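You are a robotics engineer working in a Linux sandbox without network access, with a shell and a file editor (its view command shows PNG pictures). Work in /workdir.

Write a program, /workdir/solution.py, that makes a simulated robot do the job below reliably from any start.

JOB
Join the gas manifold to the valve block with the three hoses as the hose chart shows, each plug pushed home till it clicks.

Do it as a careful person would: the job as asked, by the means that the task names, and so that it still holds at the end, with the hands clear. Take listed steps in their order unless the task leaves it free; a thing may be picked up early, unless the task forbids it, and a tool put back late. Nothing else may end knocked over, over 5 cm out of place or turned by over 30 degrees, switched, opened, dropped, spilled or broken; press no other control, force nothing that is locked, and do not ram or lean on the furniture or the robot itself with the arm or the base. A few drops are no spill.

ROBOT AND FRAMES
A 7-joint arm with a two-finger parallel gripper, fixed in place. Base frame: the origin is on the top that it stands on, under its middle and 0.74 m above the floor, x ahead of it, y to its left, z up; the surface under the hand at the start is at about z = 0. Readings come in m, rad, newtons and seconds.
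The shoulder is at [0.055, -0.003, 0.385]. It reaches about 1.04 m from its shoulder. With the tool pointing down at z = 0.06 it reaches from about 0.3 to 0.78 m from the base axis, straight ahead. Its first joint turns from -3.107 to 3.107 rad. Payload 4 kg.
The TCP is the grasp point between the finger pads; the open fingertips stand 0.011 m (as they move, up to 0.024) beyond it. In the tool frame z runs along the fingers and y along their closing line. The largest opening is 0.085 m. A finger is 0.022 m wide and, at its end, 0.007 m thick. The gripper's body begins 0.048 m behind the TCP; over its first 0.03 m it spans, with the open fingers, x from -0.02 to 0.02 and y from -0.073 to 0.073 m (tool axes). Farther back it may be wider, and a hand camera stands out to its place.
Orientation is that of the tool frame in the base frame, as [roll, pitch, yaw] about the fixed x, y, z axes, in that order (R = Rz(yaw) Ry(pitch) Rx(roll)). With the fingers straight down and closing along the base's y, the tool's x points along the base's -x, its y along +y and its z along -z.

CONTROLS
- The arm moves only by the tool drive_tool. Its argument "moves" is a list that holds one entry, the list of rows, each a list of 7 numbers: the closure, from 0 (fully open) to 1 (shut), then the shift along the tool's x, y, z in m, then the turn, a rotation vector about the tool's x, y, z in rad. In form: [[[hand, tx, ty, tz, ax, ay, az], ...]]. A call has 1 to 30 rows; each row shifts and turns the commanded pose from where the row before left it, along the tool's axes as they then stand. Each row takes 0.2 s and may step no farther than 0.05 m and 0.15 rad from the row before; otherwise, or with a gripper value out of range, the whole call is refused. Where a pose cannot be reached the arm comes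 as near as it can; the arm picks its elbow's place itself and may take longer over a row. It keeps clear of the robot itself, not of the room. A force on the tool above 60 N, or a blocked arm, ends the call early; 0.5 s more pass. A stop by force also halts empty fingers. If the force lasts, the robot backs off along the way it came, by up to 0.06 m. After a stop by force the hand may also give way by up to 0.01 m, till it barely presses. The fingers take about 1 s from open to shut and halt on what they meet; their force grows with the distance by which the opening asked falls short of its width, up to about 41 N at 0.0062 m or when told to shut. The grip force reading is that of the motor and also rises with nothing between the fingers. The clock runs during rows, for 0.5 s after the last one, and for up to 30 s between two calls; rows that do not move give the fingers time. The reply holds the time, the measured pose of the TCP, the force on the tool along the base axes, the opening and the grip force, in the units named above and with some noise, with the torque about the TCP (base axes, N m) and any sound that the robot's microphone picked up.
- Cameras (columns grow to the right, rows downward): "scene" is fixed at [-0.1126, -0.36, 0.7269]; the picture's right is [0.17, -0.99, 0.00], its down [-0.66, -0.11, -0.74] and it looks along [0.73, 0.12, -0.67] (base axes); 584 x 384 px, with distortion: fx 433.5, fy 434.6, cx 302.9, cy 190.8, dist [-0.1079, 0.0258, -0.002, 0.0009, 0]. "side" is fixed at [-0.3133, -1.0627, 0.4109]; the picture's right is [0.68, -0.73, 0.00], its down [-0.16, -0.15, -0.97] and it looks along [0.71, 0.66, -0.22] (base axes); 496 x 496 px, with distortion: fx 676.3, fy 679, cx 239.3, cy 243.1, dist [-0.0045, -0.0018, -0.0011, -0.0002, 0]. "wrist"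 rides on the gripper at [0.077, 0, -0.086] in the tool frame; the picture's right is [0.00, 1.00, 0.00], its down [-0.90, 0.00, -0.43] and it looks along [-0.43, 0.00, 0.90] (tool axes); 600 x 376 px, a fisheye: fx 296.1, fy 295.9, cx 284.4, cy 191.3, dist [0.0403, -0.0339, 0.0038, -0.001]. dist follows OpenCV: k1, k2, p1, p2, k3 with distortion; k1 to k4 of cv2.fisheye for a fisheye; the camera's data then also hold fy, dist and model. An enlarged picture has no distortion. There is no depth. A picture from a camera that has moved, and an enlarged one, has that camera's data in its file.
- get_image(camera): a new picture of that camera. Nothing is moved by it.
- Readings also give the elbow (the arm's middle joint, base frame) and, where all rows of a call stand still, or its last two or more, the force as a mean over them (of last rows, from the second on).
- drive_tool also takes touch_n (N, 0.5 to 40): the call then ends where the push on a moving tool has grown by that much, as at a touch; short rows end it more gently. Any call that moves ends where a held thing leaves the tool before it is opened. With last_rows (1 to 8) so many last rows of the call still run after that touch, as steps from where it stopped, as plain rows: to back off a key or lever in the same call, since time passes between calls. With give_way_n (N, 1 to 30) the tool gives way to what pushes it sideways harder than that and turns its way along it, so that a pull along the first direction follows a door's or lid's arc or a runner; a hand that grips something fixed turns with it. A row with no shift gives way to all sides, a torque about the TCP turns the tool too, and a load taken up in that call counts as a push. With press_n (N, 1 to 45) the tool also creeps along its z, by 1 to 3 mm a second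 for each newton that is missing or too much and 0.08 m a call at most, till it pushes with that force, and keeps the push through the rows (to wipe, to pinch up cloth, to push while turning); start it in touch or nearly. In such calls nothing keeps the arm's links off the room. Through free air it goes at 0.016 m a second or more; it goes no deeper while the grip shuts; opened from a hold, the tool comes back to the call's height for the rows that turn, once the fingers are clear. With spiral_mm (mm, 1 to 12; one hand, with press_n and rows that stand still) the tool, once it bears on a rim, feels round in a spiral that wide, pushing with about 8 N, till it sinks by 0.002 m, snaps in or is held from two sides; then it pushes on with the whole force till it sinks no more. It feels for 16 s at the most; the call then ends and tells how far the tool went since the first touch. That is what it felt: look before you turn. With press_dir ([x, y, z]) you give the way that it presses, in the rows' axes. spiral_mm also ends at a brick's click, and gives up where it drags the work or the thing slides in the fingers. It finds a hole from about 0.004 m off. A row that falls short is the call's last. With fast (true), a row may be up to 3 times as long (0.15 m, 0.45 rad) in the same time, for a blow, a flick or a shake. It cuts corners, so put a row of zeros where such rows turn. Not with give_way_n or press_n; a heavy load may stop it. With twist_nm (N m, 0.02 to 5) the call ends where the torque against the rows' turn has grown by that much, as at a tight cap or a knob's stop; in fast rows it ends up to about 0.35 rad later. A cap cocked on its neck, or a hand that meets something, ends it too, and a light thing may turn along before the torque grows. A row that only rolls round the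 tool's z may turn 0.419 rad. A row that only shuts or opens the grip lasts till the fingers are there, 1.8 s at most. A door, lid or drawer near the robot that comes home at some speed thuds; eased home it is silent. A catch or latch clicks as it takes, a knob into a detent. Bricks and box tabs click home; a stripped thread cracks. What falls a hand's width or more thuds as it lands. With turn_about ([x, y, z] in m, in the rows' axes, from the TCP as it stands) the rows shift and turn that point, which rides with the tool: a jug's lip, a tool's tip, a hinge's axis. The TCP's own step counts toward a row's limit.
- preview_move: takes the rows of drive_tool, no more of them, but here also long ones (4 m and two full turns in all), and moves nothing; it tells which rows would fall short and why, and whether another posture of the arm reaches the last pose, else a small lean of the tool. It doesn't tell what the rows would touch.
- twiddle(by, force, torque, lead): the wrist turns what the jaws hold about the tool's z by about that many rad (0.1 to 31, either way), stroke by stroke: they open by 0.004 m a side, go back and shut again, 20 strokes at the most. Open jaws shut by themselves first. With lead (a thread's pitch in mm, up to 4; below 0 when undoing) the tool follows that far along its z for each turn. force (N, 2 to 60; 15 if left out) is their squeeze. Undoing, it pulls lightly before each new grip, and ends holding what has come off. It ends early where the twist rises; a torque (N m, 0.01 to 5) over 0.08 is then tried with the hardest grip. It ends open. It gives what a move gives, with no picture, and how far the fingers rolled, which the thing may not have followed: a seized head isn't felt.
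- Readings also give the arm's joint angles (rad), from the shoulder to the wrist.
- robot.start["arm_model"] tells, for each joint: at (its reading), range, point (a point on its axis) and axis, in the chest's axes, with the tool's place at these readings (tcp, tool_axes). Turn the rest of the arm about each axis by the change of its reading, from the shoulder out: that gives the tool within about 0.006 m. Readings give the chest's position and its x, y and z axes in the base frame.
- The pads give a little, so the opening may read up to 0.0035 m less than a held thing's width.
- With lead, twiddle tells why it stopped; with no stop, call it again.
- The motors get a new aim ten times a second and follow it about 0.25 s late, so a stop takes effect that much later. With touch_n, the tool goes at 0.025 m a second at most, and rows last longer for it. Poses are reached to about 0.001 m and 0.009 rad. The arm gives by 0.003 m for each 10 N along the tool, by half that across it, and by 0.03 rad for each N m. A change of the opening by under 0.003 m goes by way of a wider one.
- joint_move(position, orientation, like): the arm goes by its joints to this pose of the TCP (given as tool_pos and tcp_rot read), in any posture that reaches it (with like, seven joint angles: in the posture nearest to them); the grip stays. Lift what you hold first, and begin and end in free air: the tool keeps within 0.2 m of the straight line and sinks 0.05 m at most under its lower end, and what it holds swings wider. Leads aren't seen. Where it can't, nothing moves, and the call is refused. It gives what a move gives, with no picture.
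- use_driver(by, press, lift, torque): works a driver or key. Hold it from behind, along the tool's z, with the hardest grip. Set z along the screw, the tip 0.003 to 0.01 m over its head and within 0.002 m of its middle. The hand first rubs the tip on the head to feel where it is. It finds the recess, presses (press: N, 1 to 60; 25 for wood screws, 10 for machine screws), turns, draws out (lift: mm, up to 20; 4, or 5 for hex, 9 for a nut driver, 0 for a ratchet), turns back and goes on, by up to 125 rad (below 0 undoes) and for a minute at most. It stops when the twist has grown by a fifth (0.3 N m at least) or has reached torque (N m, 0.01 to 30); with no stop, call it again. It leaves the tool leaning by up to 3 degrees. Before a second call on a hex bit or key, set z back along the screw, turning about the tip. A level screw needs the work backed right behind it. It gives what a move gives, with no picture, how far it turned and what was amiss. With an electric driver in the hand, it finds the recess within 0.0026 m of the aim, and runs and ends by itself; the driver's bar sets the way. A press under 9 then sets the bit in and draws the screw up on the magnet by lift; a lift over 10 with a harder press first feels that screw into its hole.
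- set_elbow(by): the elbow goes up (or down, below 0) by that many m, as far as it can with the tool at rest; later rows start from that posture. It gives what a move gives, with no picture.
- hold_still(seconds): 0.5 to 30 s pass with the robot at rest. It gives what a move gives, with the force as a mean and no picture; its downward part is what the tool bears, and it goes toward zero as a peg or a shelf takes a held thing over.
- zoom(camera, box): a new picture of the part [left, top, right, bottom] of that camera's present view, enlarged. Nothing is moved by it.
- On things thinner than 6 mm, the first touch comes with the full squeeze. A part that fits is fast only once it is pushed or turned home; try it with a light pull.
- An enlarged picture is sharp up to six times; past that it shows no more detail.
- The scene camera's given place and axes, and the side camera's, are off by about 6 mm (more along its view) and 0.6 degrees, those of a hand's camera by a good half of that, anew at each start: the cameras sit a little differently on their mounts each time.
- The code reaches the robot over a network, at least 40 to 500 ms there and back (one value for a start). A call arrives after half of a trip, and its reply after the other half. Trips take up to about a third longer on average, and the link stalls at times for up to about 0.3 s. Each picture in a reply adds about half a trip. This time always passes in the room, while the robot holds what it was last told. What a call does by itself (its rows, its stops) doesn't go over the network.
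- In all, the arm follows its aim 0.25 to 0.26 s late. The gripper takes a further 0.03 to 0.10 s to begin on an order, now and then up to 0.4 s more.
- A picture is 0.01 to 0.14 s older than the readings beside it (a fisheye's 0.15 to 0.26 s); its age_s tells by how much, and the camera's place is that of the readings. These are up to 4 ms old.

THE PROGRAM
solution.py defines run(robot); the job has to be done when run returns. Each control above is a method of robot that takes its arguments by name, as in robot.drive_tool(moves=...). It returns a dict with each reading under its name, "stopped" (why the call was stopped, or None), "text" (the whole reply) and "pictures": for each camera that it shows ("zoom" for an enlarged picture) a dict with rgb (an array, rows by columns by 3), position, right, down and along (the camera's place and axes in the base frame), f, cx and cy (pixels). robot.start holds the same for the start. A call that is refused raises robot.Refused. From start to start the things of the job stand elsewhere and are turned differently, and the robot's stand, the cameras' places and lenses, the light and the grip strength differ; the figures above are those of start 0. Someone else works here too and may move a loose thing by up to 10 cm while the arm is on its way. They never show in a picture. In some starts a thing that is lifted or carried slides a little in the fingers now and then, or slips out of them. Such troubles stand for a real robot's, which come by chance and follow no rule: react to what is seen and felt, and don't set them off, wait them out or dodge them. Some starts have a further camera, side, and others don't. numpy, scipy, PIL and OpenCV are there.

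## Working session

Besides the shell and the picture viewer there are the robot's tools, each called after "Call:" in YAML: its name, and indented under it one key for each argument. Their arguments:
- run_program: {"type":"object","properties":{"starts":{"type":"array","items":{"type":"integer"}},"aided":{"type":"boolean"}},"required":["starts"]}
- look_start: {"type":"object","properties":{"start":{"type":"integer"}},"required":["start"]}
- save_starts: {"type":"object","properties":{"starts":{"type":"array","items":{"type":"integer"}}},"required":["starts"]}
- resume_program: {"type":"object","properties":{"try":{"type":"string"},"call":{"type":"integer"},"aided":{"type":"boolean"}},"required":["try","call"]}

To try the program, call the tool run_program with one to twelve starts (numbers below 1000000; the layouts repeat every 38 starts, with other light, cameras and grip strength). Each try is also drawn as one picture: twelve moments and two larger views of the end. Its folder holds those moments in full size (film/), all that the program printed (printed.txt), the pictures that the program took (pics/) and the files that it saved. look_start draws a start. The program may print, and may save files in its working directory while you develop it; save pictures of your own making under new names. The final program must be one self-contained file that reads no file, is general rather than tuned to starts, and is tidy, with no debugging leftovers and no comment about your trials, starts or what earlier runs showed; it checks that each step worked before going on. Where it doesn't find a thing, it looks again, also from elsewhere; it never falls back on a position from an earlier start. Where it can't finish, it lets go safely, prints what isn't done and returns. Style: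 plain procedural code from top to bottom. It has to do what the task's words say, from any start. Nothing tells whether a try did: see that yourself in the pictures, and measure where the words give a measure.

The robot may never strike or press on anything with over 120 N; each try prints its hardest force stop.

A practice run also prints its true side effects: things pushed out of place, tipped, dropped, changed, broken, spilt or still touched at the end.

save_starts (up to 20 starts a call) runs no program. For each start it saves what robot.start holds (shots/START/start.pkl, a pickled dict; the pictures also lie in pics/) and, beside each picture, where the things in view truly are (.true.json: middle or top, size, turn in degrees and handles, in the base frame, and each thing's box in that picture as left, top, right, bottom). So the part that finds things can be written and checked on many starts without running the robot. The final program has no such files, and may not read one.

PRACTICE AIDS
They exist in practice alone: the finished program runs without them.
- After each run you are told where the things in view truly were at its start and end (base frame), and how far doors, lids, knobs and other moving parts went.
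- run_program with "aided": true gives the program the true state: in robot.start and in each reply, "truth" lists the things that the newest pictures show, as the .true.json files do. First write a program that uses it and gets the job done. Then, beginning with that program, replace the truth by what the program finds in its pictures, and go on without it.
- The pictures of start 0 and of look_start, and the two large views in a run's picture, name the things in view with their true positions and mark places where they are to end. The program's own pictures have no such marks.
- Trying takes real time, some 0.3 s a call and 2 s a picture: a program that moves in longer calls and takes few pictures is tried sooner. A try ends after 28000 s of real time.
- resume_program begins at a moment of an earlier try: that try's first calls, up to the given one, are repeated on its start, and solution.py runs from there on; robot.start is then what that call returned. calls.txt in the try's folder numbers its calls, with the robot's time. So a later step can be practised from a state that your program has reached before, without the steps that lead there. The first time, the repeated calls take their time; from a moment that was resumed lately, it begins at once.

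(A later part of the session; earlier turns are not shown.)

View /workdir/v/m.png

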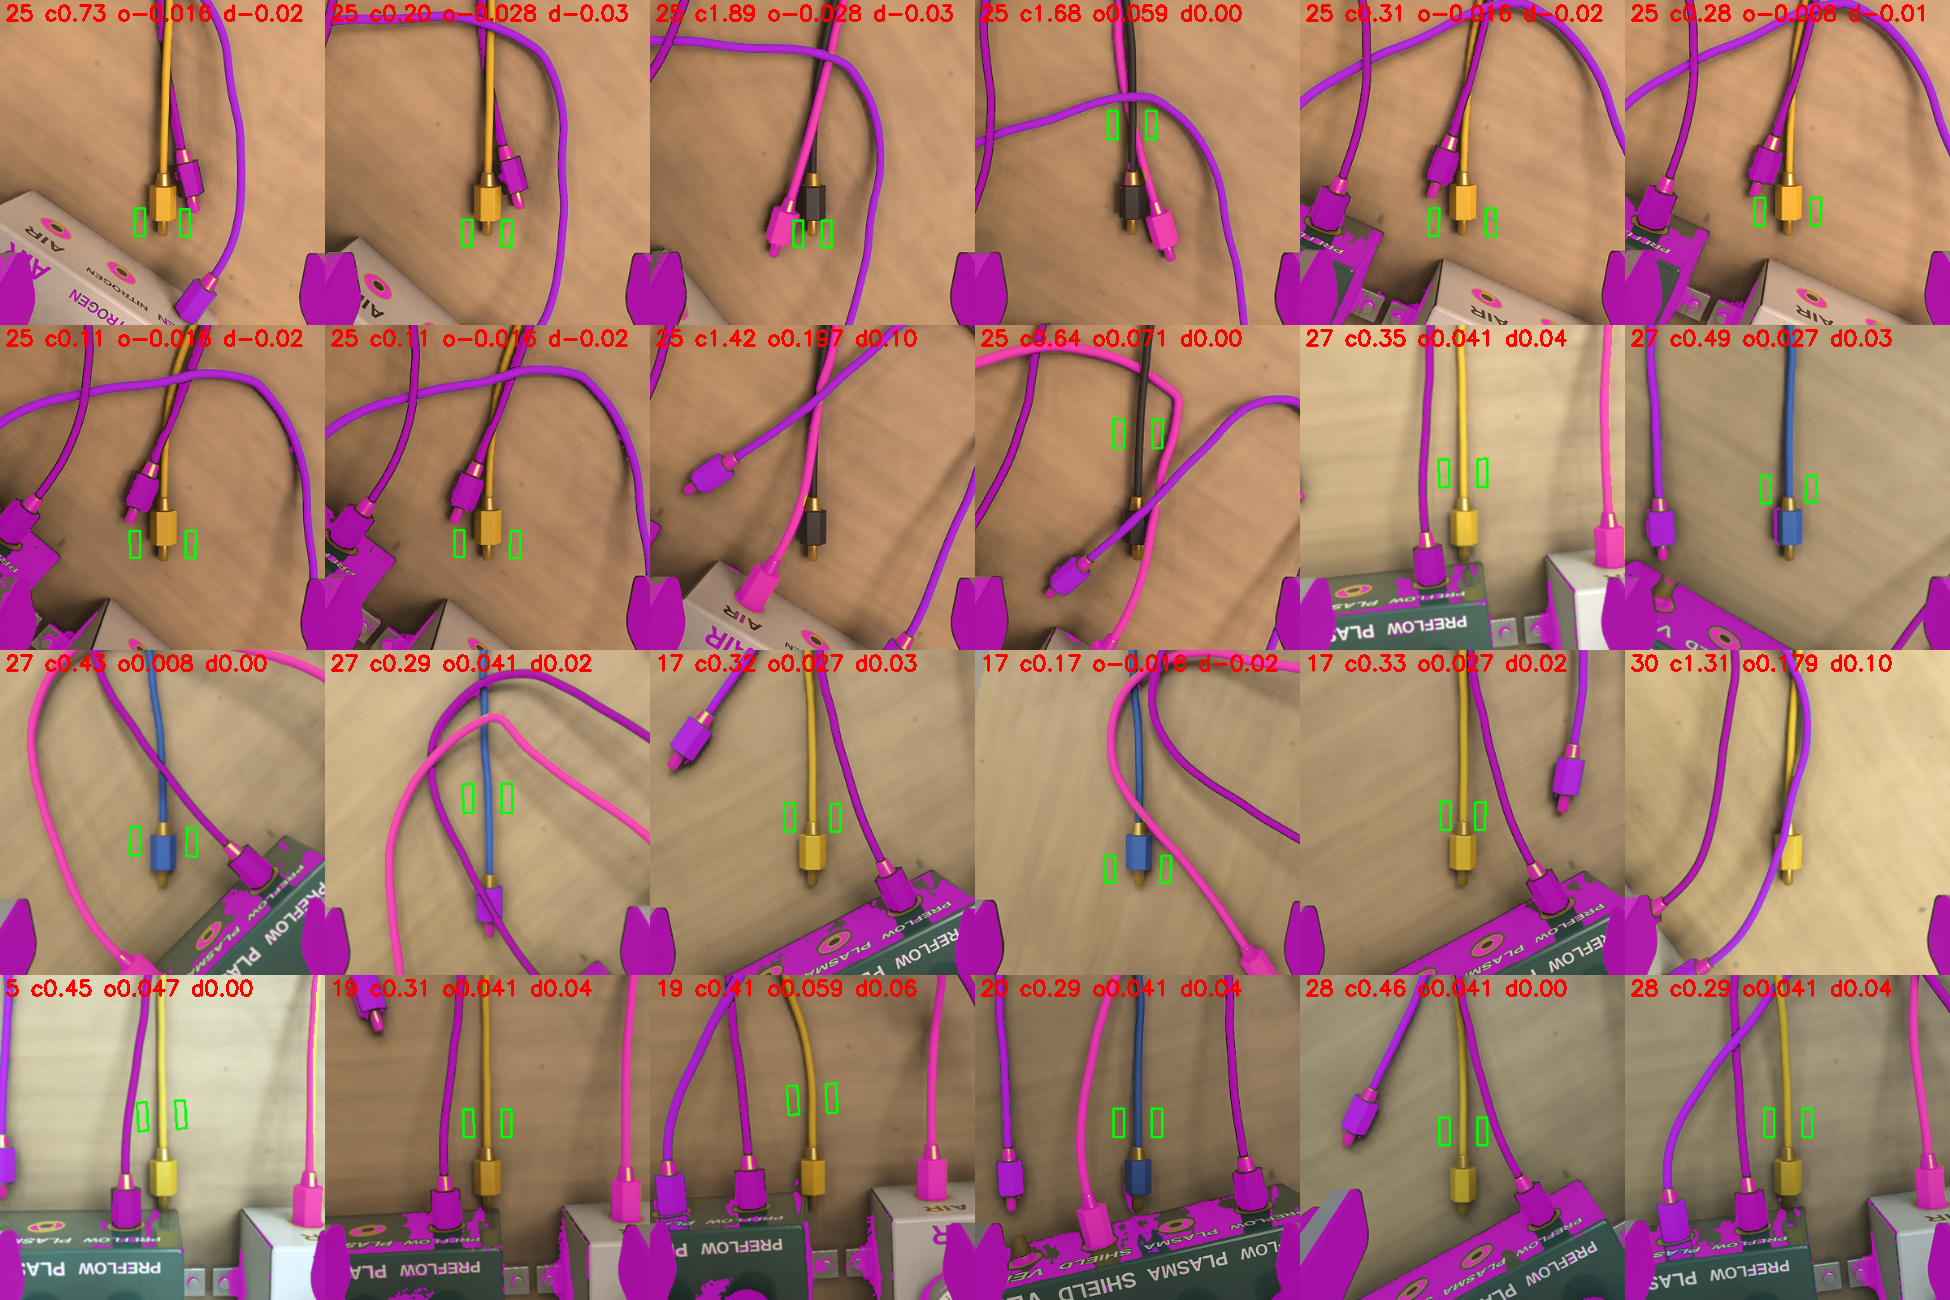

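```bash
cd /workdir && ls && wc -l src/*.py && cat src/a_base.py
```

```text
build.py
dev.py
dv.py
ed.py
h1.py
he0.npy
lib.py
m1.py
m2.py
m3.py
mk.py
mont.py
mot.py
pics
runs
shots
solution.py
src
start0
summ.py
sv.py
t1.py
t10.py
t11.py
t12.py
t13.py
t14.py
t15.py
t16.py
t17.py
t18.py
t2.py
t3.py
t4.py
t5.py
t6.py
t7.py
t8.py
t9.py
v
  324 src/a_base.py
  174 src/b_blocks.py
  239 src/c_plugs.py
  198 src/d_plan.py
  277 src/e_act.py
   49 src/f_run.py
   57 src/z_dbg.py
 1318 total
"""Join the gas manifold to the valve block with the three hoses, as the hose chart shows.

Lengths are in m and angles in rad. A heading is a direction on the bench top. A plug is given by
the centre of its hexagonal body and by its axes: toward the nose, to the left and up.
"""
import itertools

import cv2
import numpy as np
from scipy.optimize import least_squares
from scipy.spatial.transform import Rotation

# The hose chart, and the ports of each block from left to right.
CHART = {"yellow": ("AIR", "SHIELD"), "black": ("NITROGEN", "PREFLOW"), "blue": ("OXYGEN", "PLASMA")}
PORTS = {"manifold": ("OXYGEN", "NITROGEN", "AIR"), "valve block": ("PREFLOW", "PLASMA", "SHIELD")}

# The blocks.
PORT_PITCH = 0.055
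PORT_HEIGHT = 0.045
RING_RADIUS = 0.0125
BLOCK_HEIGHT = 0.09
KNOB_HEIGHT = 0.12

# The plugs and hoses.
BODY_HALF = 0.013
BODY_RADIUS = 0.0104
NOSE_RADIUS = 0.004
NOSE_END = 0.027
FERRULE_END = -0.023
FERRULE_RADII = (0.006, 0.0045)
HOSE_RADIUS = 0.003
HOSE_LENGTH = 0.52
RESTING_HEIGHT = 0.009

# The robot.
OPENING = 0.085
FINGERTIP = 0.0235
WRIST_TO_TCP = 0.309
REACH = (0.26, 0.72)
TWIST_LIMIT = 2.85
CAMERA = np.array([0.077, 0.0, -0.086])
CAMERA_DIP = np.radians(64.5)
HIGH = 0.43
TRAVEL_HEIGHT = 0.155
CARRY_HEIGHT = 0.098
LEAN = 0.2
SNAG = 6  # newtons; a plug that is home holds little more
UP = np.array([0.0, 0.0, 1.0])


# ---------------------------------------------------------------- geometry

def wrap(angle):
    return (angle + np.pi) % (2 * np.pi) - np.pi


def ahead(heading):
    return np.stack([np.cos(heading), np.sin(heading), np.zeros_like(heading)], axis=-1)


def left_of(heading):
    return ahead(heading + np.pi / 2)


def turn(vector):
    return Rotation.from_rotvec(vector).as_matrix()


def tool_frame(heading, lean=0.0, roll=0.0):
    """Fingers down, camera behind; lean swings the fingertips forward and roll swings them left."""
    return Rotation.from_euler("yxz", [-lean, roll, heading]).as_matrix() @ np.diag([-1.0, 1.0, -1.0])


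def heading_of(frame):
    return np.arctan2(-frame[0, 1], frame[1, 1])


def pointing(plug):
    return np.arctan2(plug["axes"][1, 0], plug["axes"][0, 0])


def apart(first, second):
    """The distance between places as seen from above."""
    return np.linalg.norm((first - second)[..., :2], axis=-1)


def grid(*ranges):
    return np.array(list(itertools.product(*ranges)), float)


# ---------------------------------------------------------------- moving the arm

def take(arm, reply):
    """Keep the newest readings, and what was heard."""
    arm["now"] = reply
    arm["place"] = np.array(reply["tool_pos"], float)
    arm["frame"] = Rotation.from_euler("xyz", reply["tcp_rot"]).as_matrix()
    arm["heard"] += " " + str(reply.get("heard", ""))
    dbg_reply(reply)  #DBG
    return reply


def drive(arm, steps, **options):
    """Run steps of six numbers with the present grip, till they end or one is stopped."""
    rows = [[arm["grip"]] + [float(value) for value in step] for step in steps]
    for first in range(0, len(rows), 30):
        reply = take(arm, arm["robot"].drive_tool(moves=[rows[first:first + 30]], **options))
        if reply["stopped"]:
            return False
    return True


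def bearing(arm, place):
    return np.arctan2(place[1] - arm["shoulder"][1], place[0] - arm["shoulder"][0])


def twist(arm, place, heading):
    """How far the last joint has to turn for this heading."""
    return wrap(heading + np.pi - bearing(arm, place))


def within_twist(arm, place, heading):
    needed = twist(arm, place, heading)
    return heading + np.clip(needed, -TWIST_LIMIT, TWIST_LIMIT) - needed


def stretch(arm, place, frame):
    """The distance from the shoulder to the wrist."""
    return np.linalg.norm(place - WRIST_TO_TCP * frame[:, 2] - arm["shoulder"])


def reaches(arm, place, frame):
    return REACH[0] <= stretch(arm, place, frame) <= REACH[1] and abs(twist(arm, place, heading_of(frame))) < TWIST_LIMIT + 0.1


def within_reach(arm, place, frame):
    """The nearest place at the same height that the arm reaches."""
    outward = ahead(bearing(arm, place))
    for _ in range(40):
        distance = stretch(arm, place, frame)
        place = place + outward * (np.clip(distance, *REACH) - distance)
    return place


def steps_between(arm, start, goal, pace):
    """Steps along a straight line, turning the way round that the last joint allows."""
    (place, frame), (goal_place, goal_frame) = start, goal
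    swing = (twist(arm, goal_place, heading_of(goal_frame)) - twist(arm, place, heading_of(frame))
             + wrap(bearing(arm, goal_place) - bearing(arm, place)))
    tilt = Rotation.from_matrix(frame.T @ turn(-swing * UP) @ goal_frame).as_rotvec()
    count = 1 + int(max(np.linalg.norm(goal_place - place) / pace, (abs(swing) + np.linalg.norm(tilt)) / 0.14))
    frames = [turn(share * swing * UP) @ frame @ turn(share * tilt) for share in np.linspace(0, 1, count + 1)]
    return [np.r_[this.T @ (goal_place - place) / count, Rotation.from_matrix(this.T @ following).as_rotvec()]
            for this, following in zip(frames, frames[1:])]


def move(arm, *poses, pace=0.04, **options):
    """Go through these poses (place, frame) and come to rest; False if it was stopped or fell short."""
    steps, start = [], (arm["place"], arm["frame"])
    for pose in poses:
        steps += steps_between(arm, start, pose, pace) + [np.zeros(6)]
        start = pose
    return (drive(arm, steps, **options) and np.linalg.norm(start[0] - arm["place"]) < 0.015
            and Rotation.from_matrix(start[1].T @ arm["frame"]).magnitude() < 0.12)


def trim(arm, place, frame, tolerance=0.0008):
    """Take up what a move has left over."""
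    for _ in range(3):
        if np.linalg.norm(place - arm["place"]) < tolerance or not move(arm, (place, frame), pace=0.01):
            break
    return np.linalg.norm(place - arm["place"])


def raised(arm, place, frame, height):
    return within_reach(arm, np.r_[place[:2], max(height, place[2])], frame), frame


def go_upright(arm, place, frame):
    """Go by the joints, high over the chart, into the posture with the elbow on top and the wrist unwound."""
    if arm["place"][2] < HIGH - 0.01:
        move(arm, raised(arm, arm["place"], arm["frame"], HIGH))
    above, _ = raised(arm, place, frame, HIGH)
    posture = [bearing(arm, place), 0.4, 0.0, 1.4, 0.0, 1.3, twist(arm, place, heading_of(frame))]
    try:
        take(arm, arm["robot"].joint_move(position=above.tolist(), like=[float(angle) for angle in posture],
                                          orientation=Rotation.from_matrix(frame).as_euler("xyz").tolist()))
    except arm["robot"].Refused:
        move(arm, (above, frame))
    return move(arm, raised(arm, place, frame, TRAVEL_HEIGHT), (place, frame))


def contorted(arm):
    """Whether the elbow has sunk to one side or the wrist has flipped over."""
    joints = arm["now"]["joint angles"]
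    sunk = abs(joints[2]) > 0.9 and arm["now"]["elbow"][2] < 0.5
    return sunk or abs(joints[6] - twist(arm, arm["place"], heading_of(arm["frame"]))) > 1.9


def travel(arm, place, frame):
    """Take the empty hand to a pose by way of a height that clears the blocks."""
    height = max(TRAVEL_HEIGHT, min(place[2], arm["place"][2]))
    poses = [(place, frame)]
    if place[2] < height - 0.005:
        poses.insert(0, raised(arm, place, frame, height))
    if arm["place"][2] < height - 0.005:
        poses.insert(0, raised(arm, arm["place"], arm["frame"], height))
    arrived = move(arm, *poses)
    if contorted(arm): dbg("contorted %s twist %.2f" % (arm["now"]["joint angles"], twist(arm, arm["place"], heading_of(arm["frame"]))))  #DBG
    return go_upright(arm, place, frame) if contorted(arm) else arrived


def set_opening(arm, width):
    """The opening that the next rows ask for."""
    arm["grip"] = float(np.clip(1 - width / OPENING, 0, 1))


def work_fingers(arm, width):
    set_opening(arm, width)
    drive(arm, [np.zeros(6)])
    return arm["now"]["finger_gap"]


# ---------------------------------------------------------------- cameras

def as_view(picture):
    u, _, vt = np.linalg.svd(np.column_stack([picture["right"], picture["down"], picture["along"]]))
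    return {"rgb": np.asarray(picture["rgb"], np.float32), "eye": np.array(picture["position"], float), "axes": u @ vt,
            "focal": np.array([picture["f"], picture.get("fy", picture["f"])], float),
            "centre": np.array([picture["cx"], picture["cy"]], float),
            "model": picture.get("model"), "dist": np.array(picture.get("dist", []), float)}


def remounted(view, mount):
    """The view with the camera shifted and turned on its mount."""
    return dict(view, eye=view["eye"] + view["axes"] @ mount[:3], axes=view["axes"] @ turn(mount[3:]))


def project(view, points):
    """Pixels of points; the hand camera is a fisheye, and its enlarged pictures have no distortion."""
    seen = (np.asarray(points) - view["eye"]) @ view["axes"]
    if view["model"] != "fisheye":
        return seen[..., :2] / np.maximum(seen[..., 2:], 1e-3) * view["focal"] + view["centre"]
    across = np.hypot(seen[..., :1], seen[..., 1:2]) + 1e-12
    angle = np.minimum(np.arctan2(across, seen[..., 2:]), 1.4)
    bent = angle * np.polyval(np.r_[view["dist"][::-1], 1.0], angle ** 2)
    return seen[..., :2] / across * bent * view["focal"] + view["centre"]


def at_height(view, pixel, height):
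    """The point at this height that a pixel shows."""
    flat = ((np.asarray(pixel, float) - view["centre"]) / view["focal"]).reshape(1, 1, 2)
    if view["model"] == "fisheye":
        flat = cv2.fisheye.undistortPoints(flat, np.eye(3), view["dist"])
    elif view["dist"].size:
        flat = cv2.undistortPoints(flat, np.eye(3), view["dist"])
    ray = view["axes"] @ np.r_[flat.ravel(), 1.0]
    return view["eye"] + ray * (height - view["eye"][2]) / min(ray[2], -1e-3)


def sample(image, pixels):
    """The image between its pixels, and zero outside of it."""
    flat = np.asarray(pixels, np.float32).reshape(-1, 2)
    padded = np.resize(flat, (len(flat) // 1024 + 1, 1024, 2))
    values = cv2.remap(image, padded, None, cv2.INTER_LINEAR)
    return values.reshape((-1,) + image.shape[2:])[:len(flat)].reshape(np.shape(pixels)[:-1] + image.shape[2:])


def ramp(values, low, high):
    return np.clip((values - low) / (high - low), 0, 1).astype(np.float32)


def colour_maps(rgb):
    """How much each pixel looks like each colour, from 0 to 1, with the wood as the reference."""
    red, green, blue = np.log(cv2.GaussianBlur(rgb, (0, 0), 0.7) + 8).transpose(2, 0, 1)
    light, cold, verdant = (red + green) / 2, blue - (red + green) / 2, green - red
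    wood = (cold > -0.6) & (cold < -0.17) & (verdant > -0.3) & (verdant < 0) & (light > 4.3)
    usual = [np.median(part[wood]) for part in (light, cold, verdant)] if wood.mean() > 0.04 else [5.0, -0.34, -0.13]
    light, cold, verdant = light - usual[0], cold - usual[1], verdant - usual[2]
    gold, azure = ramp(cold, -0.2, -0.5), ramp(cold, 0.5, 0.8)
    dark, sheen = ramp(light, -0.4, -0.7) * ramp(cold, 0.0, 0.16), ramp(light, -0.2, -0.4) * ramp(cold, 0.16, 0.26)
    return {"brass": gold, "yellow": gold, "blue": azure, "wood": ramp(abs(cold), 0.2, 0.12),
            "black": np.maximum(dark, sheen) * ramp(verdant, 0.4, 0.28) * (1 - cv2.dilate(azure, np.ones((3, 3)))),
            "green": ramp(verdant, 0.22, 0.36) * ramp(verdant / 2 - cold, -0.3, -0.22)}


def hand_points(opening):
    """Corners of the fingers, their links, the gripper's body and the camera, in the tool's axes."""
    half = opening / 2
    points = np.vstack([grid((-0.011, 0.011), (half, half + 0.008), (FINGERTIP, 0.012)),
                        grid((-0.0135, 0.0135), (half + 0.017,), (0.008, -0.006)),
                        grid((-0.0195, 0.0195), (half, half + 0.022), (-0.016, -0.032, -0.048, -0.064)),
                        grid((-0.012, 0.012), (half + 0.036,), (-0.02, -0.04)),
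                        grid((-0.02, 0.02), (0.04, 0.07), (-0.055, -0.078)),
                        grid((-0.04, 0.04), (0.0, 0.035), (-0.078, -0.12, -0.2)),
                        grid((-0.065, 0.1), (0.02,), (-0.08, -0.13))])
    return np.r_[points, points * [1, -1, 1]]


def look(arm, target, size):
    """An enlarged view of about this size around a target; its colour maps leave the fingers out."""
    drive(arm, [np.zeros(6)])
    lens = dict(arm["lens"], eye=arm["place"] + arm["frame"] @ CAMERA, axes=arm["frame"] @ arm["lens"]["axes"])
    lens = remounted(lens, arm["mount"])
    extent = np.array(lens["rgb"].shape[1::-1])
    half = min(lens["focal"][0] * np.arctan2(size / 2, np.linalg.norm(target - lens["eye"])), extent.min() / 2)
    middle = np.clip(project(lens, target), half, extent - half)
    box = [int(round(edge)) for edge in np.r_[middle - half, middle + half]]
    view = remounted(as_view(arm["robot"].zoom(camera="wrist", box=box)["pictures"]["zoom"]), arm["mount"])
    fingers = hand_points(arm["now"]["finger_gap"])
    uncovered = np.ones(view["rgb"].shape[:2], np.float32)
    for side in (1, -1):
        corners = fingers[(side * fingers[:, 1] > 0) & (fingers[:, 2] > -0.05)]
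        cv2.fillConvexPoly(uncovered, cv2.convexHull(np.int32(project(view, arm["place"] + corners @ arm["frame"].T))), 0)
    return dict(view, maps={name: values * uncovered for name, values in colour_maps(view["rgb"]).items()})


def viewpoint(arm, target, heading, dip, distance, lean=None):
    """The tool's pose for looking along a heading and down by dip at a target, as nearly as it can."""
    frame = tool_frame(within_twist(arm, target, heading), CAMERA_DIP - dip if lean is None else lean)
    eye = target - distance * (np.cos(dip) * ahead(heading) - np.sin(dip) * UP)
    return within_reach(arm, eye - frame @ CAMERA, frame), frame
```

```bash
cd /workdir && cat src/d_plan.py
```

```text
# ---------------------------------------------------------------- choosing what to take, and how

def grip_at(spot, heading, lean, roll, opening, floor):
    """The grip with the pads on either side of a spot and the fingertips this far over the bench."""
    frame = tool_frame(heading, lean, roll)
    height = floor - (hand_points(opening) @ frame.T)[:, 2].min()
    return {"place": spot + frame[:, 2] * (height - spot[2]) / frame[2, 2], "frame": frame, "opening": opening, "spot": spot}


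def in_the_way(plug, course):
    """Where the plug's view shows hoses and plugs other than this end of this hose."""
    view, centre, nose = plug["view"], plug["centre"], plug["axes"][:, 0]
    scale = view["focal"][0] / ((centre - view["eye"]) @ view["axes"][:, 2])
    masks = {colour: np.uint8(view["maps"][colour] > 0.5) for colour in CHART}
    for colour, line, radius in ((plug["colour"], centre + np.outer((-0.008, 0.008), nose), 0.012),
                                 (plug["colour"], [centre] + [place for place, _ in course], 0.0045),
                                 ("yellow", centre + np.outer((-0.02, -0.016), nose), 0.007),
                                 ("yellow", centre + np.outer((0.016, 0.024), nose), 0.0055)):
        cv2.polylines(masks[colour], [np.int32(project(view, line))], False, 0, int(2 * radius * scale))
    disc = cv2.getStructuringElement(cv2.MORPH_ELLIPSE, (int(0.0012 * scale) * 2 + 1,) * 2)
    return np.float32(np.max([cv2.morphologyEx(mask, cv2.MORPH_OPEN, disc) for mask in masks.values()], axis=0))


def crowding(view, mask, grip):
    """How much of a mask lies where the fingers come down, and how much just beside that."""
    heading, outside = heading_of(grip["frame"]), grip["opening"] / 2 + 0.008
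    along, across = grid(np.linspace(-0.013, 0.013, 14), np.linspace(-outside - 0.012, outside + 0.012, 51)).T
    taken = sample(mask, project(view, grip["spot"] + np.outer(along, ahead(heading)) + np.outer(across, left_of(heading))))
    return taken[abs(across) <= outside].mean(), taken[abs(across) > outside].mean()


def usable(arm, bench, grip):
    return (reaches(arm, grip["place"], grip["frame"])
            and hand_clearance(bench, grip["place"], grip["frame"], grip["opening"]) > 0.002)


def grip_for_plugging(arm, bench, plug):
    """The best grip on the plug's body that leaves its nose free, with its cost; None if there is none."""
    heading, grips = pointing(plug), []
    hand_heading = within_twist(arm, plug["centre"], heading)
    if abs(hand_heading - heading) > 0.25 or twist(arm, plug["centre"], hand_heading) > 1.3:
        return None
    mask = in_the_way(plug, hose_behind(plug, 0.06))
    for (opening, aside), back, lean, roll in itertools.product(((0.036, 0), (0.027, 0), (0.032, 0.0025), (0.032, -0.0025)),
                                                                (0.0045, 0.01), (LEAN, 0.35), (0, 0.08, -0.08)):
        spot = plug["centre"] - back * ahead(heading) + aside * left_of(heading)
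        grip = grip_at(spot, hand_heading, lean, roll, opening + 0.03 * abs(hand_heading - heading), 0.0013)
        if usable(arm, bench, grip):
            under, beside = crowding(plug["view"], mask, grip)
            cost = 20 * under + 0.5 * beside + 5 * (0.036 - opening) + 10 * (back - 0.0045) + 0.5 * (lean - LEAN) + 1.5 * abs(roll)
            if under < 0.025:
                grips.append(dict(grip, cost=cost))
    return min(grips, key=lambda grip: grip["cost"], default=None)


def failures_near(bench, place, distance):
    return sum(apart(place, other) < distance for other in bench["failures"])


def holding_points(plug, course):
    """Where a plug and its hose can be held for a move: (spot, heading, thickness, how far behind the plug's centre)."""
    heading = pointing(plug)
    parts = [(0.028, NOSE_RADIUS), (-0.027, FERRULE_RADII[0])] + [(along, BODY_RADIUS) for along in np.linspace(-0.016, 0.016, 5)]
    on_plug = [(plug["centre"] + along * ahead(heading), heading, 2 * radius, -along) for along, radius in parts]
    on_hose = [(*entry, 2 * HOSE_RADIUS, 0.006 * (index + 1) - FERRULE_END) for index, entry in enumerate(course)]
    return (on_plug if plug["fit"] > 0.4 else []) + on_hose[2:-2]


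def free_behind(view, mask, spot, heading):
    """How far the shut fingers can go back from a spot without meeting what a mask shows."""
    back, across = grid(np.arange(0, 0.13, 0.002), np.linspace(-0.016, 0.016, 9)).T
    taken = sample(mask, project(view, spot - np.outer(back, ahead(heading)) + np.outer(across, left_of(heading))))
    return max(0, back[taken > 0.5].min(initial=0.13) - 0.03)


def grip_for_shifting(arm, bench, plug):
    """The best grip, anywhere on a plug or on the hose behind it, for moving the plug; None if there is none."""
    course = hose_behind(plug, 0.24)
    mask, grips = in_the_way(plug, course), []
    for spot, heading, thickness, overhang in holding_points(plug, course):
        leans = (0, 0.12, -0.12) if overhang > 0.03 else (0, 0.2, -0.2, 0.4, -0.4)
        for end, play, lean, roll in itertools.product((0, np.pi), (0.016, 0.007), leans, (0, 0.12, -0.12)):
            grip = grip_at(spot, heading + end, lean, roll, thickness + play, 0.0004 if overhang > 0.03 else 0.0013)
            swing = twist(arm, spot, heading + end) + wrap(bench["heading"] - heading)
            if usable(arm, bench, grip):
                under, beside = crowding(plug["view"], mask, grip)
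                cost = (30 * under + 0.5 * beside + 7 * abs(overhang) + 15 * (0.016 - play) + 0.5 * abs(lean) + 2 * abs(roll)
                        + 0.02 * end + max(0, abs(swing) - TWIST_LIMIT) + failures_near(bench, spot, 0.012))
                grips.append(dict(grip, cost=cost, heading=heading, thickness=thickness, overhang=overhang))
    best = min(grips, key=lambda grip: grip["cost"], default=None)
    return best and dict(best, draw=min(best["overhang"], free_behind(plug["view"], mask, best["spot"], best["heading"])))


def hose_between(first, second):
    """Places along a hose whose plugs lie like these two."""
    bulge, share = 0.25, np.linspace(0, 1, 60)[:, None]
    for _ in range(4):
        course = [first["centre"], first["centre"] - bulge * first["axes"][:, 0], second["centre"] - bulge * second["axes"][:, 0], second["centre"]]
        while len(course) > 1:
            course = [this + share * (following - this) for this, following in zip(course, course[1:])]
        bulge += HOSE_LENGTH - apart(course[0][1:], course[0][:-1]).sum()
    return course[0]


def lying_at(centre, partner):
    """How a plug that is left here comes to lie: pointing away from its hose's bend, and dragged toward it by a fixed partner."""
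    forward, across = ahead(pointing(partner)), left_of(pointing(partner))
    bend = partner["centre"] - 0.24 * forward + np.clip(0.35 * (centre - partner["centre"]) @ across, -0.1, 0.1) * across
    heading = np.arctan2(centre[1] - bend[1], centre[0] - bend[0])
    dragged = 0 if is_loose(partner) else max(0, apart(centre, bend) - 0.23)
    return {"centre": centre - dragged * ahead(heading), "axes": turn(heading * UP)}


def partner_after(plug):
    """How the plug's partner will lie once the plug is home."""
    partner = plug["partner"]
    return lying_at(partner["centre"], seated(plug["port"])) if is_loose(partner) else partner


def hose_after(plug):
    return hose_between(seated(plug["port"]), partner_after(plug))


def others_than(bench, plug):
    return [other for other in bench["plugs"] if other["colour"] != plug["colour"]]


def threat(plug, other):
    """How surely plugging in one plug will lay its hose, or drag its partner, over another plug; from 0 to 1."""
    near = apart(hose_after(plug), other["centre"]).min()
    if drags(plug):
        near = min(near, apart(partner_after(plug)["centre"], other["centre"]) / 2)
    return ramp(near, 0.04, 0.02)


def drags(plug):
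    return apart(partner_after(plug)["centre"], plug["partner"]["centre"]) > 0.04


def looping(bench, plug, place):
    """How surely the hose crosses itself if the plug is brought to this place; from 0 to 1."""
    side = np.sign((plug["port"]["place"] - bench["middle"]) @ left_of(bench["heading"]))
    return ramp(side * (place - plug["partner"]["centre"]) @ left_of(bench["heading"]), 0.05, 0.01)


def drawback(arm, bench, plug):
    """What speaks against taking this plug next: a poor grip, a long way, a loop, or a hose laid where plugs lie or will lie."""
    grip, port = grip_for_plugging(arm, bench, plug), plug["port"]["place"]
    cost = (grip["cost"] if grip else 4.0) + failures_near(bench, plug["centre"], 0.012)
    if is_loose(plug["partner"]):
        cost += 0.3 + 2 * apart(port, plug["centre"]) + 4.5 * looping(bench, plug, port)
    for other in others_than(bench, plug):
        cost += threat(plug, other) + (2.5 * threat(plug, partner_after(other)) if drags(other) else 0)
    return cost


def room_at(bench, colours, places):
    """How far each place is from the nearest hose of these colours in the last survey."""
    steps = np.arange(-0.5, 0.5, 0.002)
    cells = bench["middle"] + np.stack(np.broadcast_arrays(steps, steps[:, None], RESTING_HEIGHT), axis=-1)
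    taken = np.any([sample(view["maps"][colour], project(view, cells)) > 0.5 for view in bench["views"] for colour in colours], axis=0)
    taken = cv2.morphologyEx(np.uint8(taken), cv2.MORPH_OPEN, np.ones((2, 2)))
    return sample(0.002 * cv2.distanceTransform(1 - taken, cv2.DIST_L2, 3), ((places - bench["middle"])[..., :2] - steps[0]) / 0.002)


def clear_places(bench, plug):
    """Ways to lay the plug down, the best first: near its port, and clear of the hoses as they lie and as they will lie."""
    colours, others, partner = [colour for colour in CHART if colour != plug["colour"]], others_than(bench, plug), plug["partner"]
    courses = [hose_between(*[seated(port) for port in bench["ports"] if port["colour"] == colour]) for colour in colours]
    courses = np.vstack(courses + [hose_after(other) for other in others]
                        + [partner["centre"] - np.outer(np.linspace(-0.02, 0.12, 15), partner["axes"][:, 0])])
    ways = [lying_at(bench["middle"] + aside * left_of(bench["heading"]) - out * ahead(bench["heading"]), partner)
            for aside, out in grid(np.arange(-0.3, 0.31, 0.01), np.arange(0.09, 0.25, 0.01))]
    spots = np.array([way["centre"] + np.outer((0.02, 0, -0.02), way["axes"][:, 0]) for way in ways])
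    for way, spot, room in zip(ways, spots, room_at(bench, colours, spots).min(axis=1)):
        own = hose_between(partner, way)
        room_later = apart(courses[:, None], spot).min()
        crowded = sum(apart(own, other["centre"]).min() < 0.03 for other in others)
        way["cost"] = (12 * max(0, 0.04 - room) + 8 * max(0, 0.055 - room_later) + 0.3 * crowded + looping(bench, plug, way["centre"])
                       + 0.4 * max(0, abs(wrap(pointing(way) - bench["heading"])) - 0.6)
                       + 0.5 * apart(way["centre"], plug["centre"]) + 0.8 * apart(way["centre"], plug["port"]["place"]))
    return sorted(ways, key=lambda way: way["cost"])


def clear_pose(arm, bench, plug):
    """The hand's pose that sets the plug it has hold of down in the open, where it is easy to take."""
    for way in clear_places(bench, plug):
        rotation = turn((pointing(way) - pointing(plug)) * UP)
        frame, place = rotation @ arm["frame"], way["centre"] + rotation @ (arm["place"] - plug["centre"])
        place[2] = 0.001 - (hand_points(0.02) @ frame.T)[:, 2].min()
        later = grip_at(way["centre"], pointing(way), LEAN, 0, 0.036, 0.0013)
        if (reaches(arm, place, frame) and hand_clearance(bench, place, frame, 0.036) > 0.005
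                and REACH[0] + 0.02 < stretch(arm, later["place"], later["frame"]) < REACH[1] - 0.02):
            dbg("clear cost %.2f" % way["cost"], None, dict(plug, **way))  #DBG
            return place, frame
    return arm["place"], arm["frame"]
```

```bash
cd /workdir && cat src/e_act.py src/f_run.py
```

```text
# ---------------------------------------------------------------- taking, carrying and plugging in

def to_tool(arm, plug):
    return dict(plug, centre=(plug["centre"] - arm["place"]) @ arm["frame"], axes=arm["frame"].T @ plug["axes"])


def to_base(arm, hold):
    return dict(hold, centre=arm["place"] + arm["frame"] @ hold["centre"], axes=arm["frame"] @ hold["axes"])


def holds_plug(arm):
    return 0.016 < arm["now"]["finger_gap"] < 0.0222


def let_go(arm):
    """Open a little and go straight up. If a hose has caught on the fingers, sink toward its pull till it drops off."""
    work_fingers(arm, min(arm["now"]["finger_gap"] + 0.012, 0.04))
    low = max(arm["place"][2], 0.04)
    for _ in range(5):
        if move(arm, raised(arm, arm["place"], arm["frame"], TRAVEL_HEIGHT + 0.03), touch_n=4):
            break
        pull = np.array(arm["now"]["force"]) * [1, 1, 0]
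        dbg("hooked %s" % arm["now"]["force"])  #DBG
        move(arm, (np.r_[arm["place"][:2], low] + 0.05 * pull / max(np.linalg.norm(pull), 2), arm["frame"]), touch_n=8)


def hover(arm, grip):
    """Bring the open fingers over a grip; False if they don't get there."""
    set_opening(arm, grip["opening"])
    pose = raised(arm, grip["place"], grip["frame"], grip["place"][2] + 0.065)
    return travel(arm, *pose) and trim(arm, *pose, tolerance=0.0015) < 0.005


def come_down(arm, grip):
    """Lower the open fingers by feel; False if they meet something on the way."""
    above = grip["place"] + 0.022 * UP
    if move(arm, (above, grip["frame"]), touch_n=6):
        trim(arm, above, grip["frame"])
        if move(arm, (grip["place"], grip["frame"]), touch_n=6):
            trim(arm, grip["place"], grip["frame"])
    return arm["place"][2] - grip["place"][2] < 0.002


def shut_on(arm, plug):
    """Grip the plug's body; its pose in the tool's axes, or None if the fingers hold something else."""
    work_fingers(arm, 0)
    if not holds_plug(arm):
        return None
    hold = to_tool(arm, plug)
    nose = hold["axes"][:, 0] * [1, 0, 1] / np.hypot(*hold["axes"][::2, 0])
    return dict(hold, centre=hold["centre"] * [1, 0, 1], axes=np.column_stack([nose, [0, 1, 0], np.cross(nose, [0, 1, 0])]))


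def pick_up(arm, plug, grip):
    """Take the plug, after a last look that it still lies there."""
    if not hover(arm, grip):
        return None
    view = look(arm, plug["centre"], 0.1)
    seen = fitted(view, plug, (0.003, 0.002, 0.0015, 0.08, 0.05, 0.04))
    dbg("hover", view, seen)  #DBG
    if seen["fit"] < 0.4 or np.linalg.norm(seen["centre"] - plug["centre"]) > 0.006:
        return None
    grip = dict(grip, place=grip["place"] + (seen["centre"] - plug["centre"]) * [1, 1, 0])
    return shut_on(arm, seen) if come_down(arm, grip) else None


def carry(arm, bench, place, frame, pull, lowest=CARRY_HEIGHT):
    """Bring what is held to a pose, low but over the plugs that are home; such a pull or a loss ends it."""
    outward = -ahead(bench["heading"])
    for height, out in ((lowest, 0.0), (lowest, 0.06), (max(lowest, TRAVEL_HEIGHT + 0.02), 0.0)):
        start, end = raised(arm, arm["place"], arm["frame"], height), raised(arm, place, frame, height)
        poses = [start] + [raised(arm, start[0] + out * outward, start[1], height)] * (out > 0) + [end]
        (here, axes), room = start, 1.0
        for step in [step for pair in zip(poses, poses[1:]) for step in steps_between(arm, *pair, 0.01)]:
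            here, axes = here + axes @ step[:3], axes @ turn(step[3:])
            nose = here + axes @ [-0.045, 0, 0.02]
            room = min(room, hand_clearance(bench, here, axes, 0.02), clearance(bench["boxes"], nose[None]))
        if room > 0.002:
            break
    return move(arm, *poses, (place, frame), touch_n=pull)


def lined_up(arm, hold, port, distance):
    """The tool's pose with the held plug on the port's axis and its centre this far out, rolled as reach demands."""
    lean = np.arctan2(hold["axes"][2, 0], -hold["axes"][0, 0])
    for roll in sorted(np.linspace(-0.45, 0.45, 31), key=abs):
        frame = tool_frame(port["heading"], lean, roll)
        home = port["place"] - frame @ hold["centre"]
        if all(REACH[0] + 0.02 < stretch(arm, home - out * ahead(port["heading"]), frame) < REACH[1] - 0.02 for out in (0.01, 0.06)):
            break
    return home - distance * ahead(port["heading"]), frame


def checked_hold(arm, hold):
    """How the plug sits in the fingers now; None if it isn't seen there."""
    expected = to_base(arm, hold)
    view = look(arm, expected["centre"], 0.075)
    seen = fitted_any_roll(view, to_base(arm, hold), (0.004, 0.0005, 0.004, 0.08, 0.15, 0.015))
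    dbg("hand", view, seen, expected)  #DBG
    if seen["fit"] < 0.45:
        return None
    # One picture tells the distance poorly, so a small change along the line of sight doesn't count.
    sight = (seen["centre"] - view["eye"]) / np.linalg.norm(seen["centre"] - view["eye"])
    doubt = np.clip((seen["centre"] - to_base(arm, hold)["centre"]) @ sight, -0.002, 0.002)
    return to_tool(arm, dict(seen, centre=seen["centre"] - doubt * sight))


def stands_out(plug, port):
    """How far a plug on the port's axis is from being home."""
    return (port["place"] - plug["centre"]) @ ahead(port["heading"]) - BODY_HALF


def push(arm, port, **feeling):
    """Push toward the port; True if the plug clicks."""
    arm["heard"] = ""
    way = arm["frame"].T @ ahead(port["heading"])
    drive(arm, [np.zeros(6)] * (5 if feeling else 12), press_n=25, press_dir=way.tolist(), **feeling)
    return "snap" in arm["heard"] or "click" in arm["heard"]


def plug_at(arm, bench, port):
    """The plug that sticks in a port, as seen from in front; None if the port is empty."""
    set_opening(arm, 0.06)
    body = port["place"] - 0.02 * ahead(port["heading"])
    view = look_from(arm, bench, body, port["heading"], 1.15, 0.21, -0.03, 0.1)
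    plug = max((fitted_any_roll(view, seated(port, out), (0.003, 0.0008, 0.0004, 0.08, 0.03, 0.02)) for out in (0.0, 0.008)),
               key=lambda found: found["fit"])
    spots = plug["centre"] + grid((-0.008, -0.004, 0), (-0.004, 0, 0.004), (0.008,)) @ turn(port["heading"] * UP).T
    tint = sample(view["maps"][port["colour"]], project(view, spots)).mean()
    dbg("port tint %.2f out %.1f" % (tint, 1000 * stands_out(plug, port)), view, plug)  #DBG
    return plug if plug["fit"] > 0.4 and tint > 0.4 else None


def push_again(arm, plug, port):
    """Take a fresh grip on a plug that stands out of its port and push it on."""
    level = tool_frame(port["heading"], 0.3)
    hold = {"centre": level.T @ (0.011 * ahead(port["heading"]) - 0.012 * UP), "axes": level.T @ turn(port["heading"] * UP)}
    place, frame = lined_up(arm, hold, port, BODY_HALF + stands_out(plug, port))
    grip = {"place": place, "frame": frame, "opening": 0.034}
    if hover(arm, grip) and come_down(arm, grip) and shut_on(arm, plug):
        push(arm, port)
    let_go(arm)


def plug_in(arm, bench, hold, port):
    """Carry the held plug to its port and push it home. True if it went in; if not, the hand may still hold it."""
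    if not carry(arm, bench, *lined_up(arm, hold, port, 0.058), min(SNAG + 3 * port["snags"], 15)):
        port["snags"] += 1
        return False
    for spiral in (4, 6, 8):
        hold = checked_hold(arm, hold) if holds_plug(arm) else None
        if hold is None:
            return False
        ready = lined_up(arm, hold, port, NOSE_END + 0.004)
        if hand_clearance(bench, *lined_up(arm, hold, port, BODY_HALF + 0.006), 0.02) < 0:
            return False
        if move(arm, lined_up(arm, hold, port, 0.045), ready, touch_n=SNAG):
            trim(arm, *ready, tolerance=0.0006)
        if not holds_plug(arm):
            return False
        clicked = push(arm, port, spiral_mm=spiral)
        left_over = stands_out(to_base(arm, hold), port)
        dbg("push %s clicked %s left %.1f: %s" % (port["name"], clicked, 1000 * left_over, str(arm["now"]["stopped"])[:40]))  #DBG
        if clicked or (left_over < 0.009 and stands_out(to_base(arm, checked_hold(arm, hold) or hold), port) < 0.01):
            if not clicked:
                push(arm, port)
            let_go(arm)
            return True
        move(arm, (arm["place"] - 0.028 * ahead(port["heading"]), arm["frame"]), touch_n=20)
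    return False


def set_down(arm, bench, plug):
    """Lay what is held in the open and let go. A plug that dangles from the fingers is carried higher and lands first."""
    place, frame = clear_pose(arm, bench, plug)
    nose = frame @ arm["frame"].T @ ahead(pointing(plug))
    dangling = max(0, apart(plug["centre"], arm["place"]) - 0.05)
    if carry(arm, bench, place + (0.015 + dangling) * nose + (0.02 + dangling) * UP, frame, SNAG, CARRY_HEIGHT + dangling):
        move(arm, (place, frame), touch_n=5)
    elif arm["now"]["finger_gap"] > 0.002 and hand_clearance(bench, np.r_[arm["place"][:2], 0.03], arm["frame"], 0.036) > 0:
        move(arm, (np.r_[arm["place"][:2], 0.03], arm["frame"]), touch_n=5)
    let_go(arm)


def shift(arm, bench, plug):
    """Move a plug that has no grip fit for plugging into the open, by any part of it or by its hose. False if there is no way."""
    plug = dict(plug, view=look_down(arm, bench, plug, behind=0.08, size=0.32))
    grip = grip_for_shifting(arm, bench, plug)
    if grip is None:
        return False
    dbg("shift cost %.2f over %.3f" % (grip["cost"], grip["overhang"]), plug["view"], plug, grip=grip, course=hose_behind(plug, 0.24))  #DBG
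    bench["failures"].append(grip["spot"])
    if hover(arm, grip) and come_down(arm, grip) and 0.003 < work_fingers(arm, 0.002) < grip["thickness"] + 0.003:
        forward = ahead(grip["heading"])
        hold = to_tool(arm, dict(plug, centre=grip["spot"] + grip["overhang"] * forward, axes=turn(grip["heading"] * UP)))
        drawn = within_reach(arm, arm["place"] + grip["draw"] * (0.4 * UP - forward), arm["frame"])
        if grip["draw"] > 0 and hand_clearance(bench, drawn, arm["frame"], grip["thickness"]) > 0.002:
            move(arm, (drawn, arm["frame"]), touch_n=3)
        set_down(arm, bench, to_base(arm, hold))
    else:
        dbg("hose not taken %s %s" % (arm["place"] - grip["place"], arm["now"]["finger_gap"]))  #DBG
        let_go(arm)
    return True


def examine(arm, bench, rough):
    """The plug as seen from near by and the grip to take it with; either may be None."""
    plug = look_closely(arm, bench, rough)
    if plug is None or plug["fit"] < 0.4 or failures_near(bench, plug["centre"], 0.012) > 1:
        return plug, None
    return plug, grip_for_plugging(arm, bench, plug)


def clear_away(arm, bench, rough):
    """Lay a plug where no other hose will come to lie. False if that could not be tried."""
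    bench["cleared"].append(rough["colour"])
    plug, grip = examine(arm, bench, rough)
    if grip is None:
        return plug is not None and shift(arm, bench, plug)
    dbg("park cost %.2f" % grip["cost"], plug["view"], plug, grip=grip)  #DBG
    hold = pick_up(arm, plug, grip)
    if hold is None:
        let_go(arm)
    else:
        set_down(arm, bench, to_base(arm, hold))
    return True


def connect(arm, bench, plug, grip):
    """Take a plug and push it into its port; if that fails, lay it down again."""
    port = plug["port"]
    dbg("take %s to %s cost %.2f open %.3f" % (plug["colour"], port["name"], grip["cost"], grip["opening"]), plug["view"], plug, grip=grip)  #DBG
    hold = pick_up(arm, plug, grip)
    port["filled"] = hold is not None and plug_in(arm, bench, hold, port)
    if not port["filled"]:
        dbg("failed: hold %s gap %s stopped %s" % (hold is not None, arm["now"]["finger_gap"], arm["now"]["stopped"]))  #DBG
        bench["failures"].append(plug["centre"])
        if hold is not None and holds_plug(arm):
            set_down(arm, bench, to_base(arm, hold))
        else:
            let_go(arm)


def next_step(arm, bench):
    """Plug in the handiest loose plug, first clearing away what its hose would cover; or else shift a plug
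    that cannot be taken. False if nothing could be tried."""
    survey(arm, bench)
    dbg_survey(arm, bench, bench["plugs"])  #DBG
    awkward = []
    for rough in sorted(bench["plugs"], key=lambda plug: drawback(arm, bench, plug)):
        plug, grip = examine(arm, bench, rough)
        if grip is None:
            awkward += [plug] if plug else []
            continue
        in_danger = [other for other in others_than(bench, plug) if threat(plug, other) > 0.5]
        if not any(clear_away(arm, bench, other) for other in in_danger if bench["cleared"].count(other["colour"]) < 2):
            connect(arm, bench, plug, grip)
        return True
    if any(shift(arm, bench, plug) for plug in sorted(awkward, key=lambda plug: failures_near(bench, plug["centre"], 0.1))):
        return True
    stand_ins = (hidden_end(arm, bench, colour) for colour in CHART if open_ports(bench, colour))
    return any(shift(arm, bench, stand_in) for stand_in in stand_ins if stand_in)


def check_ports(arm, bench):
    """See which ports are filled, and push on the plugs that stand out till all of them are flush."""
    for allowed in (0.001, 0.002, 0.002):
        for port in bench["ports"]:
            plug = plug_at(arm, bench, port)
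            port["filled"] = plug is not None
            port["home"] = port["filled"] and stands_out(plug, port) < allowed
            if port["filled"] and not port["home"]:
                push_again(arm, plug, port)
        if all(port["home"] == port["filled"] for port in bench["ports"]):
            break


# ---------------------------------------------------------------- the job

def wake(robot):
    """The arm's state, which every step reads and keeps up to date."""
    start = robot.start
    arm = {"robot": robot, "grip": 0.0, "heard": "", "mount": np.zeros(6),
           "shoulder": np.array(start["chest position"]) + np.array(start["arm_model"]["point"][1])}
    take(arm, start)
    lens = as_view(start["pictures"]["wrist"])
    arm["lens"] = dict(lens, axes=arm["frame"].T @ lens["axes"])
    return arm


def join_hoses(arm, bench):
    """Plug in one plug after another, look that all are home, and take the hand away."""
    idle = 0
    for _ in range(30):
        idle = 0 if next_step(arm, bench) else idle + 1
        if idle or all(port["filled"] for port in bench["ports"]):
            check_ports(arm, bench)
        if idle > 2 or all(port["filled"] for port in bench["ports"]):
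            break
    else:
        check_ports(arm, bench)
    travel(arm, *raised(arm, bench["middle"] - 0.15 * ahead(bench["heading"]), tool_frame(bench["heading"]), 0.28))


def run(robot):
    arm = wake(robot)
    DBG["arm"] = arm  #DBG
    for _ in range(3):
        blocks = search_for_blocks(arm, robot.start["pictures"])
        blocks = blocks and measure_blocks(arm, blocks)
        if blocks:
            break
    else:
        print("Not done: the ports of the manifold and the valve block were not found, so no hose is joined.")
        return

    bench = lay_out(blocks)
    DBG["bench"] = bench  #DBG
    try:
        join_hoses(arm, bench)
    except robot.Refused as refusal:
        print(f"The robot refused a call: {refusal}")
        let_go(arm)
    missing = [f"{port['colour']} hose to {port['name']}" for port in bench["ports"] if not port["home"]]
    print("Not done: " + ", ".join(missing) + "." if missing else "All six plugs are home.")
    dbg_end()  #DBG
```

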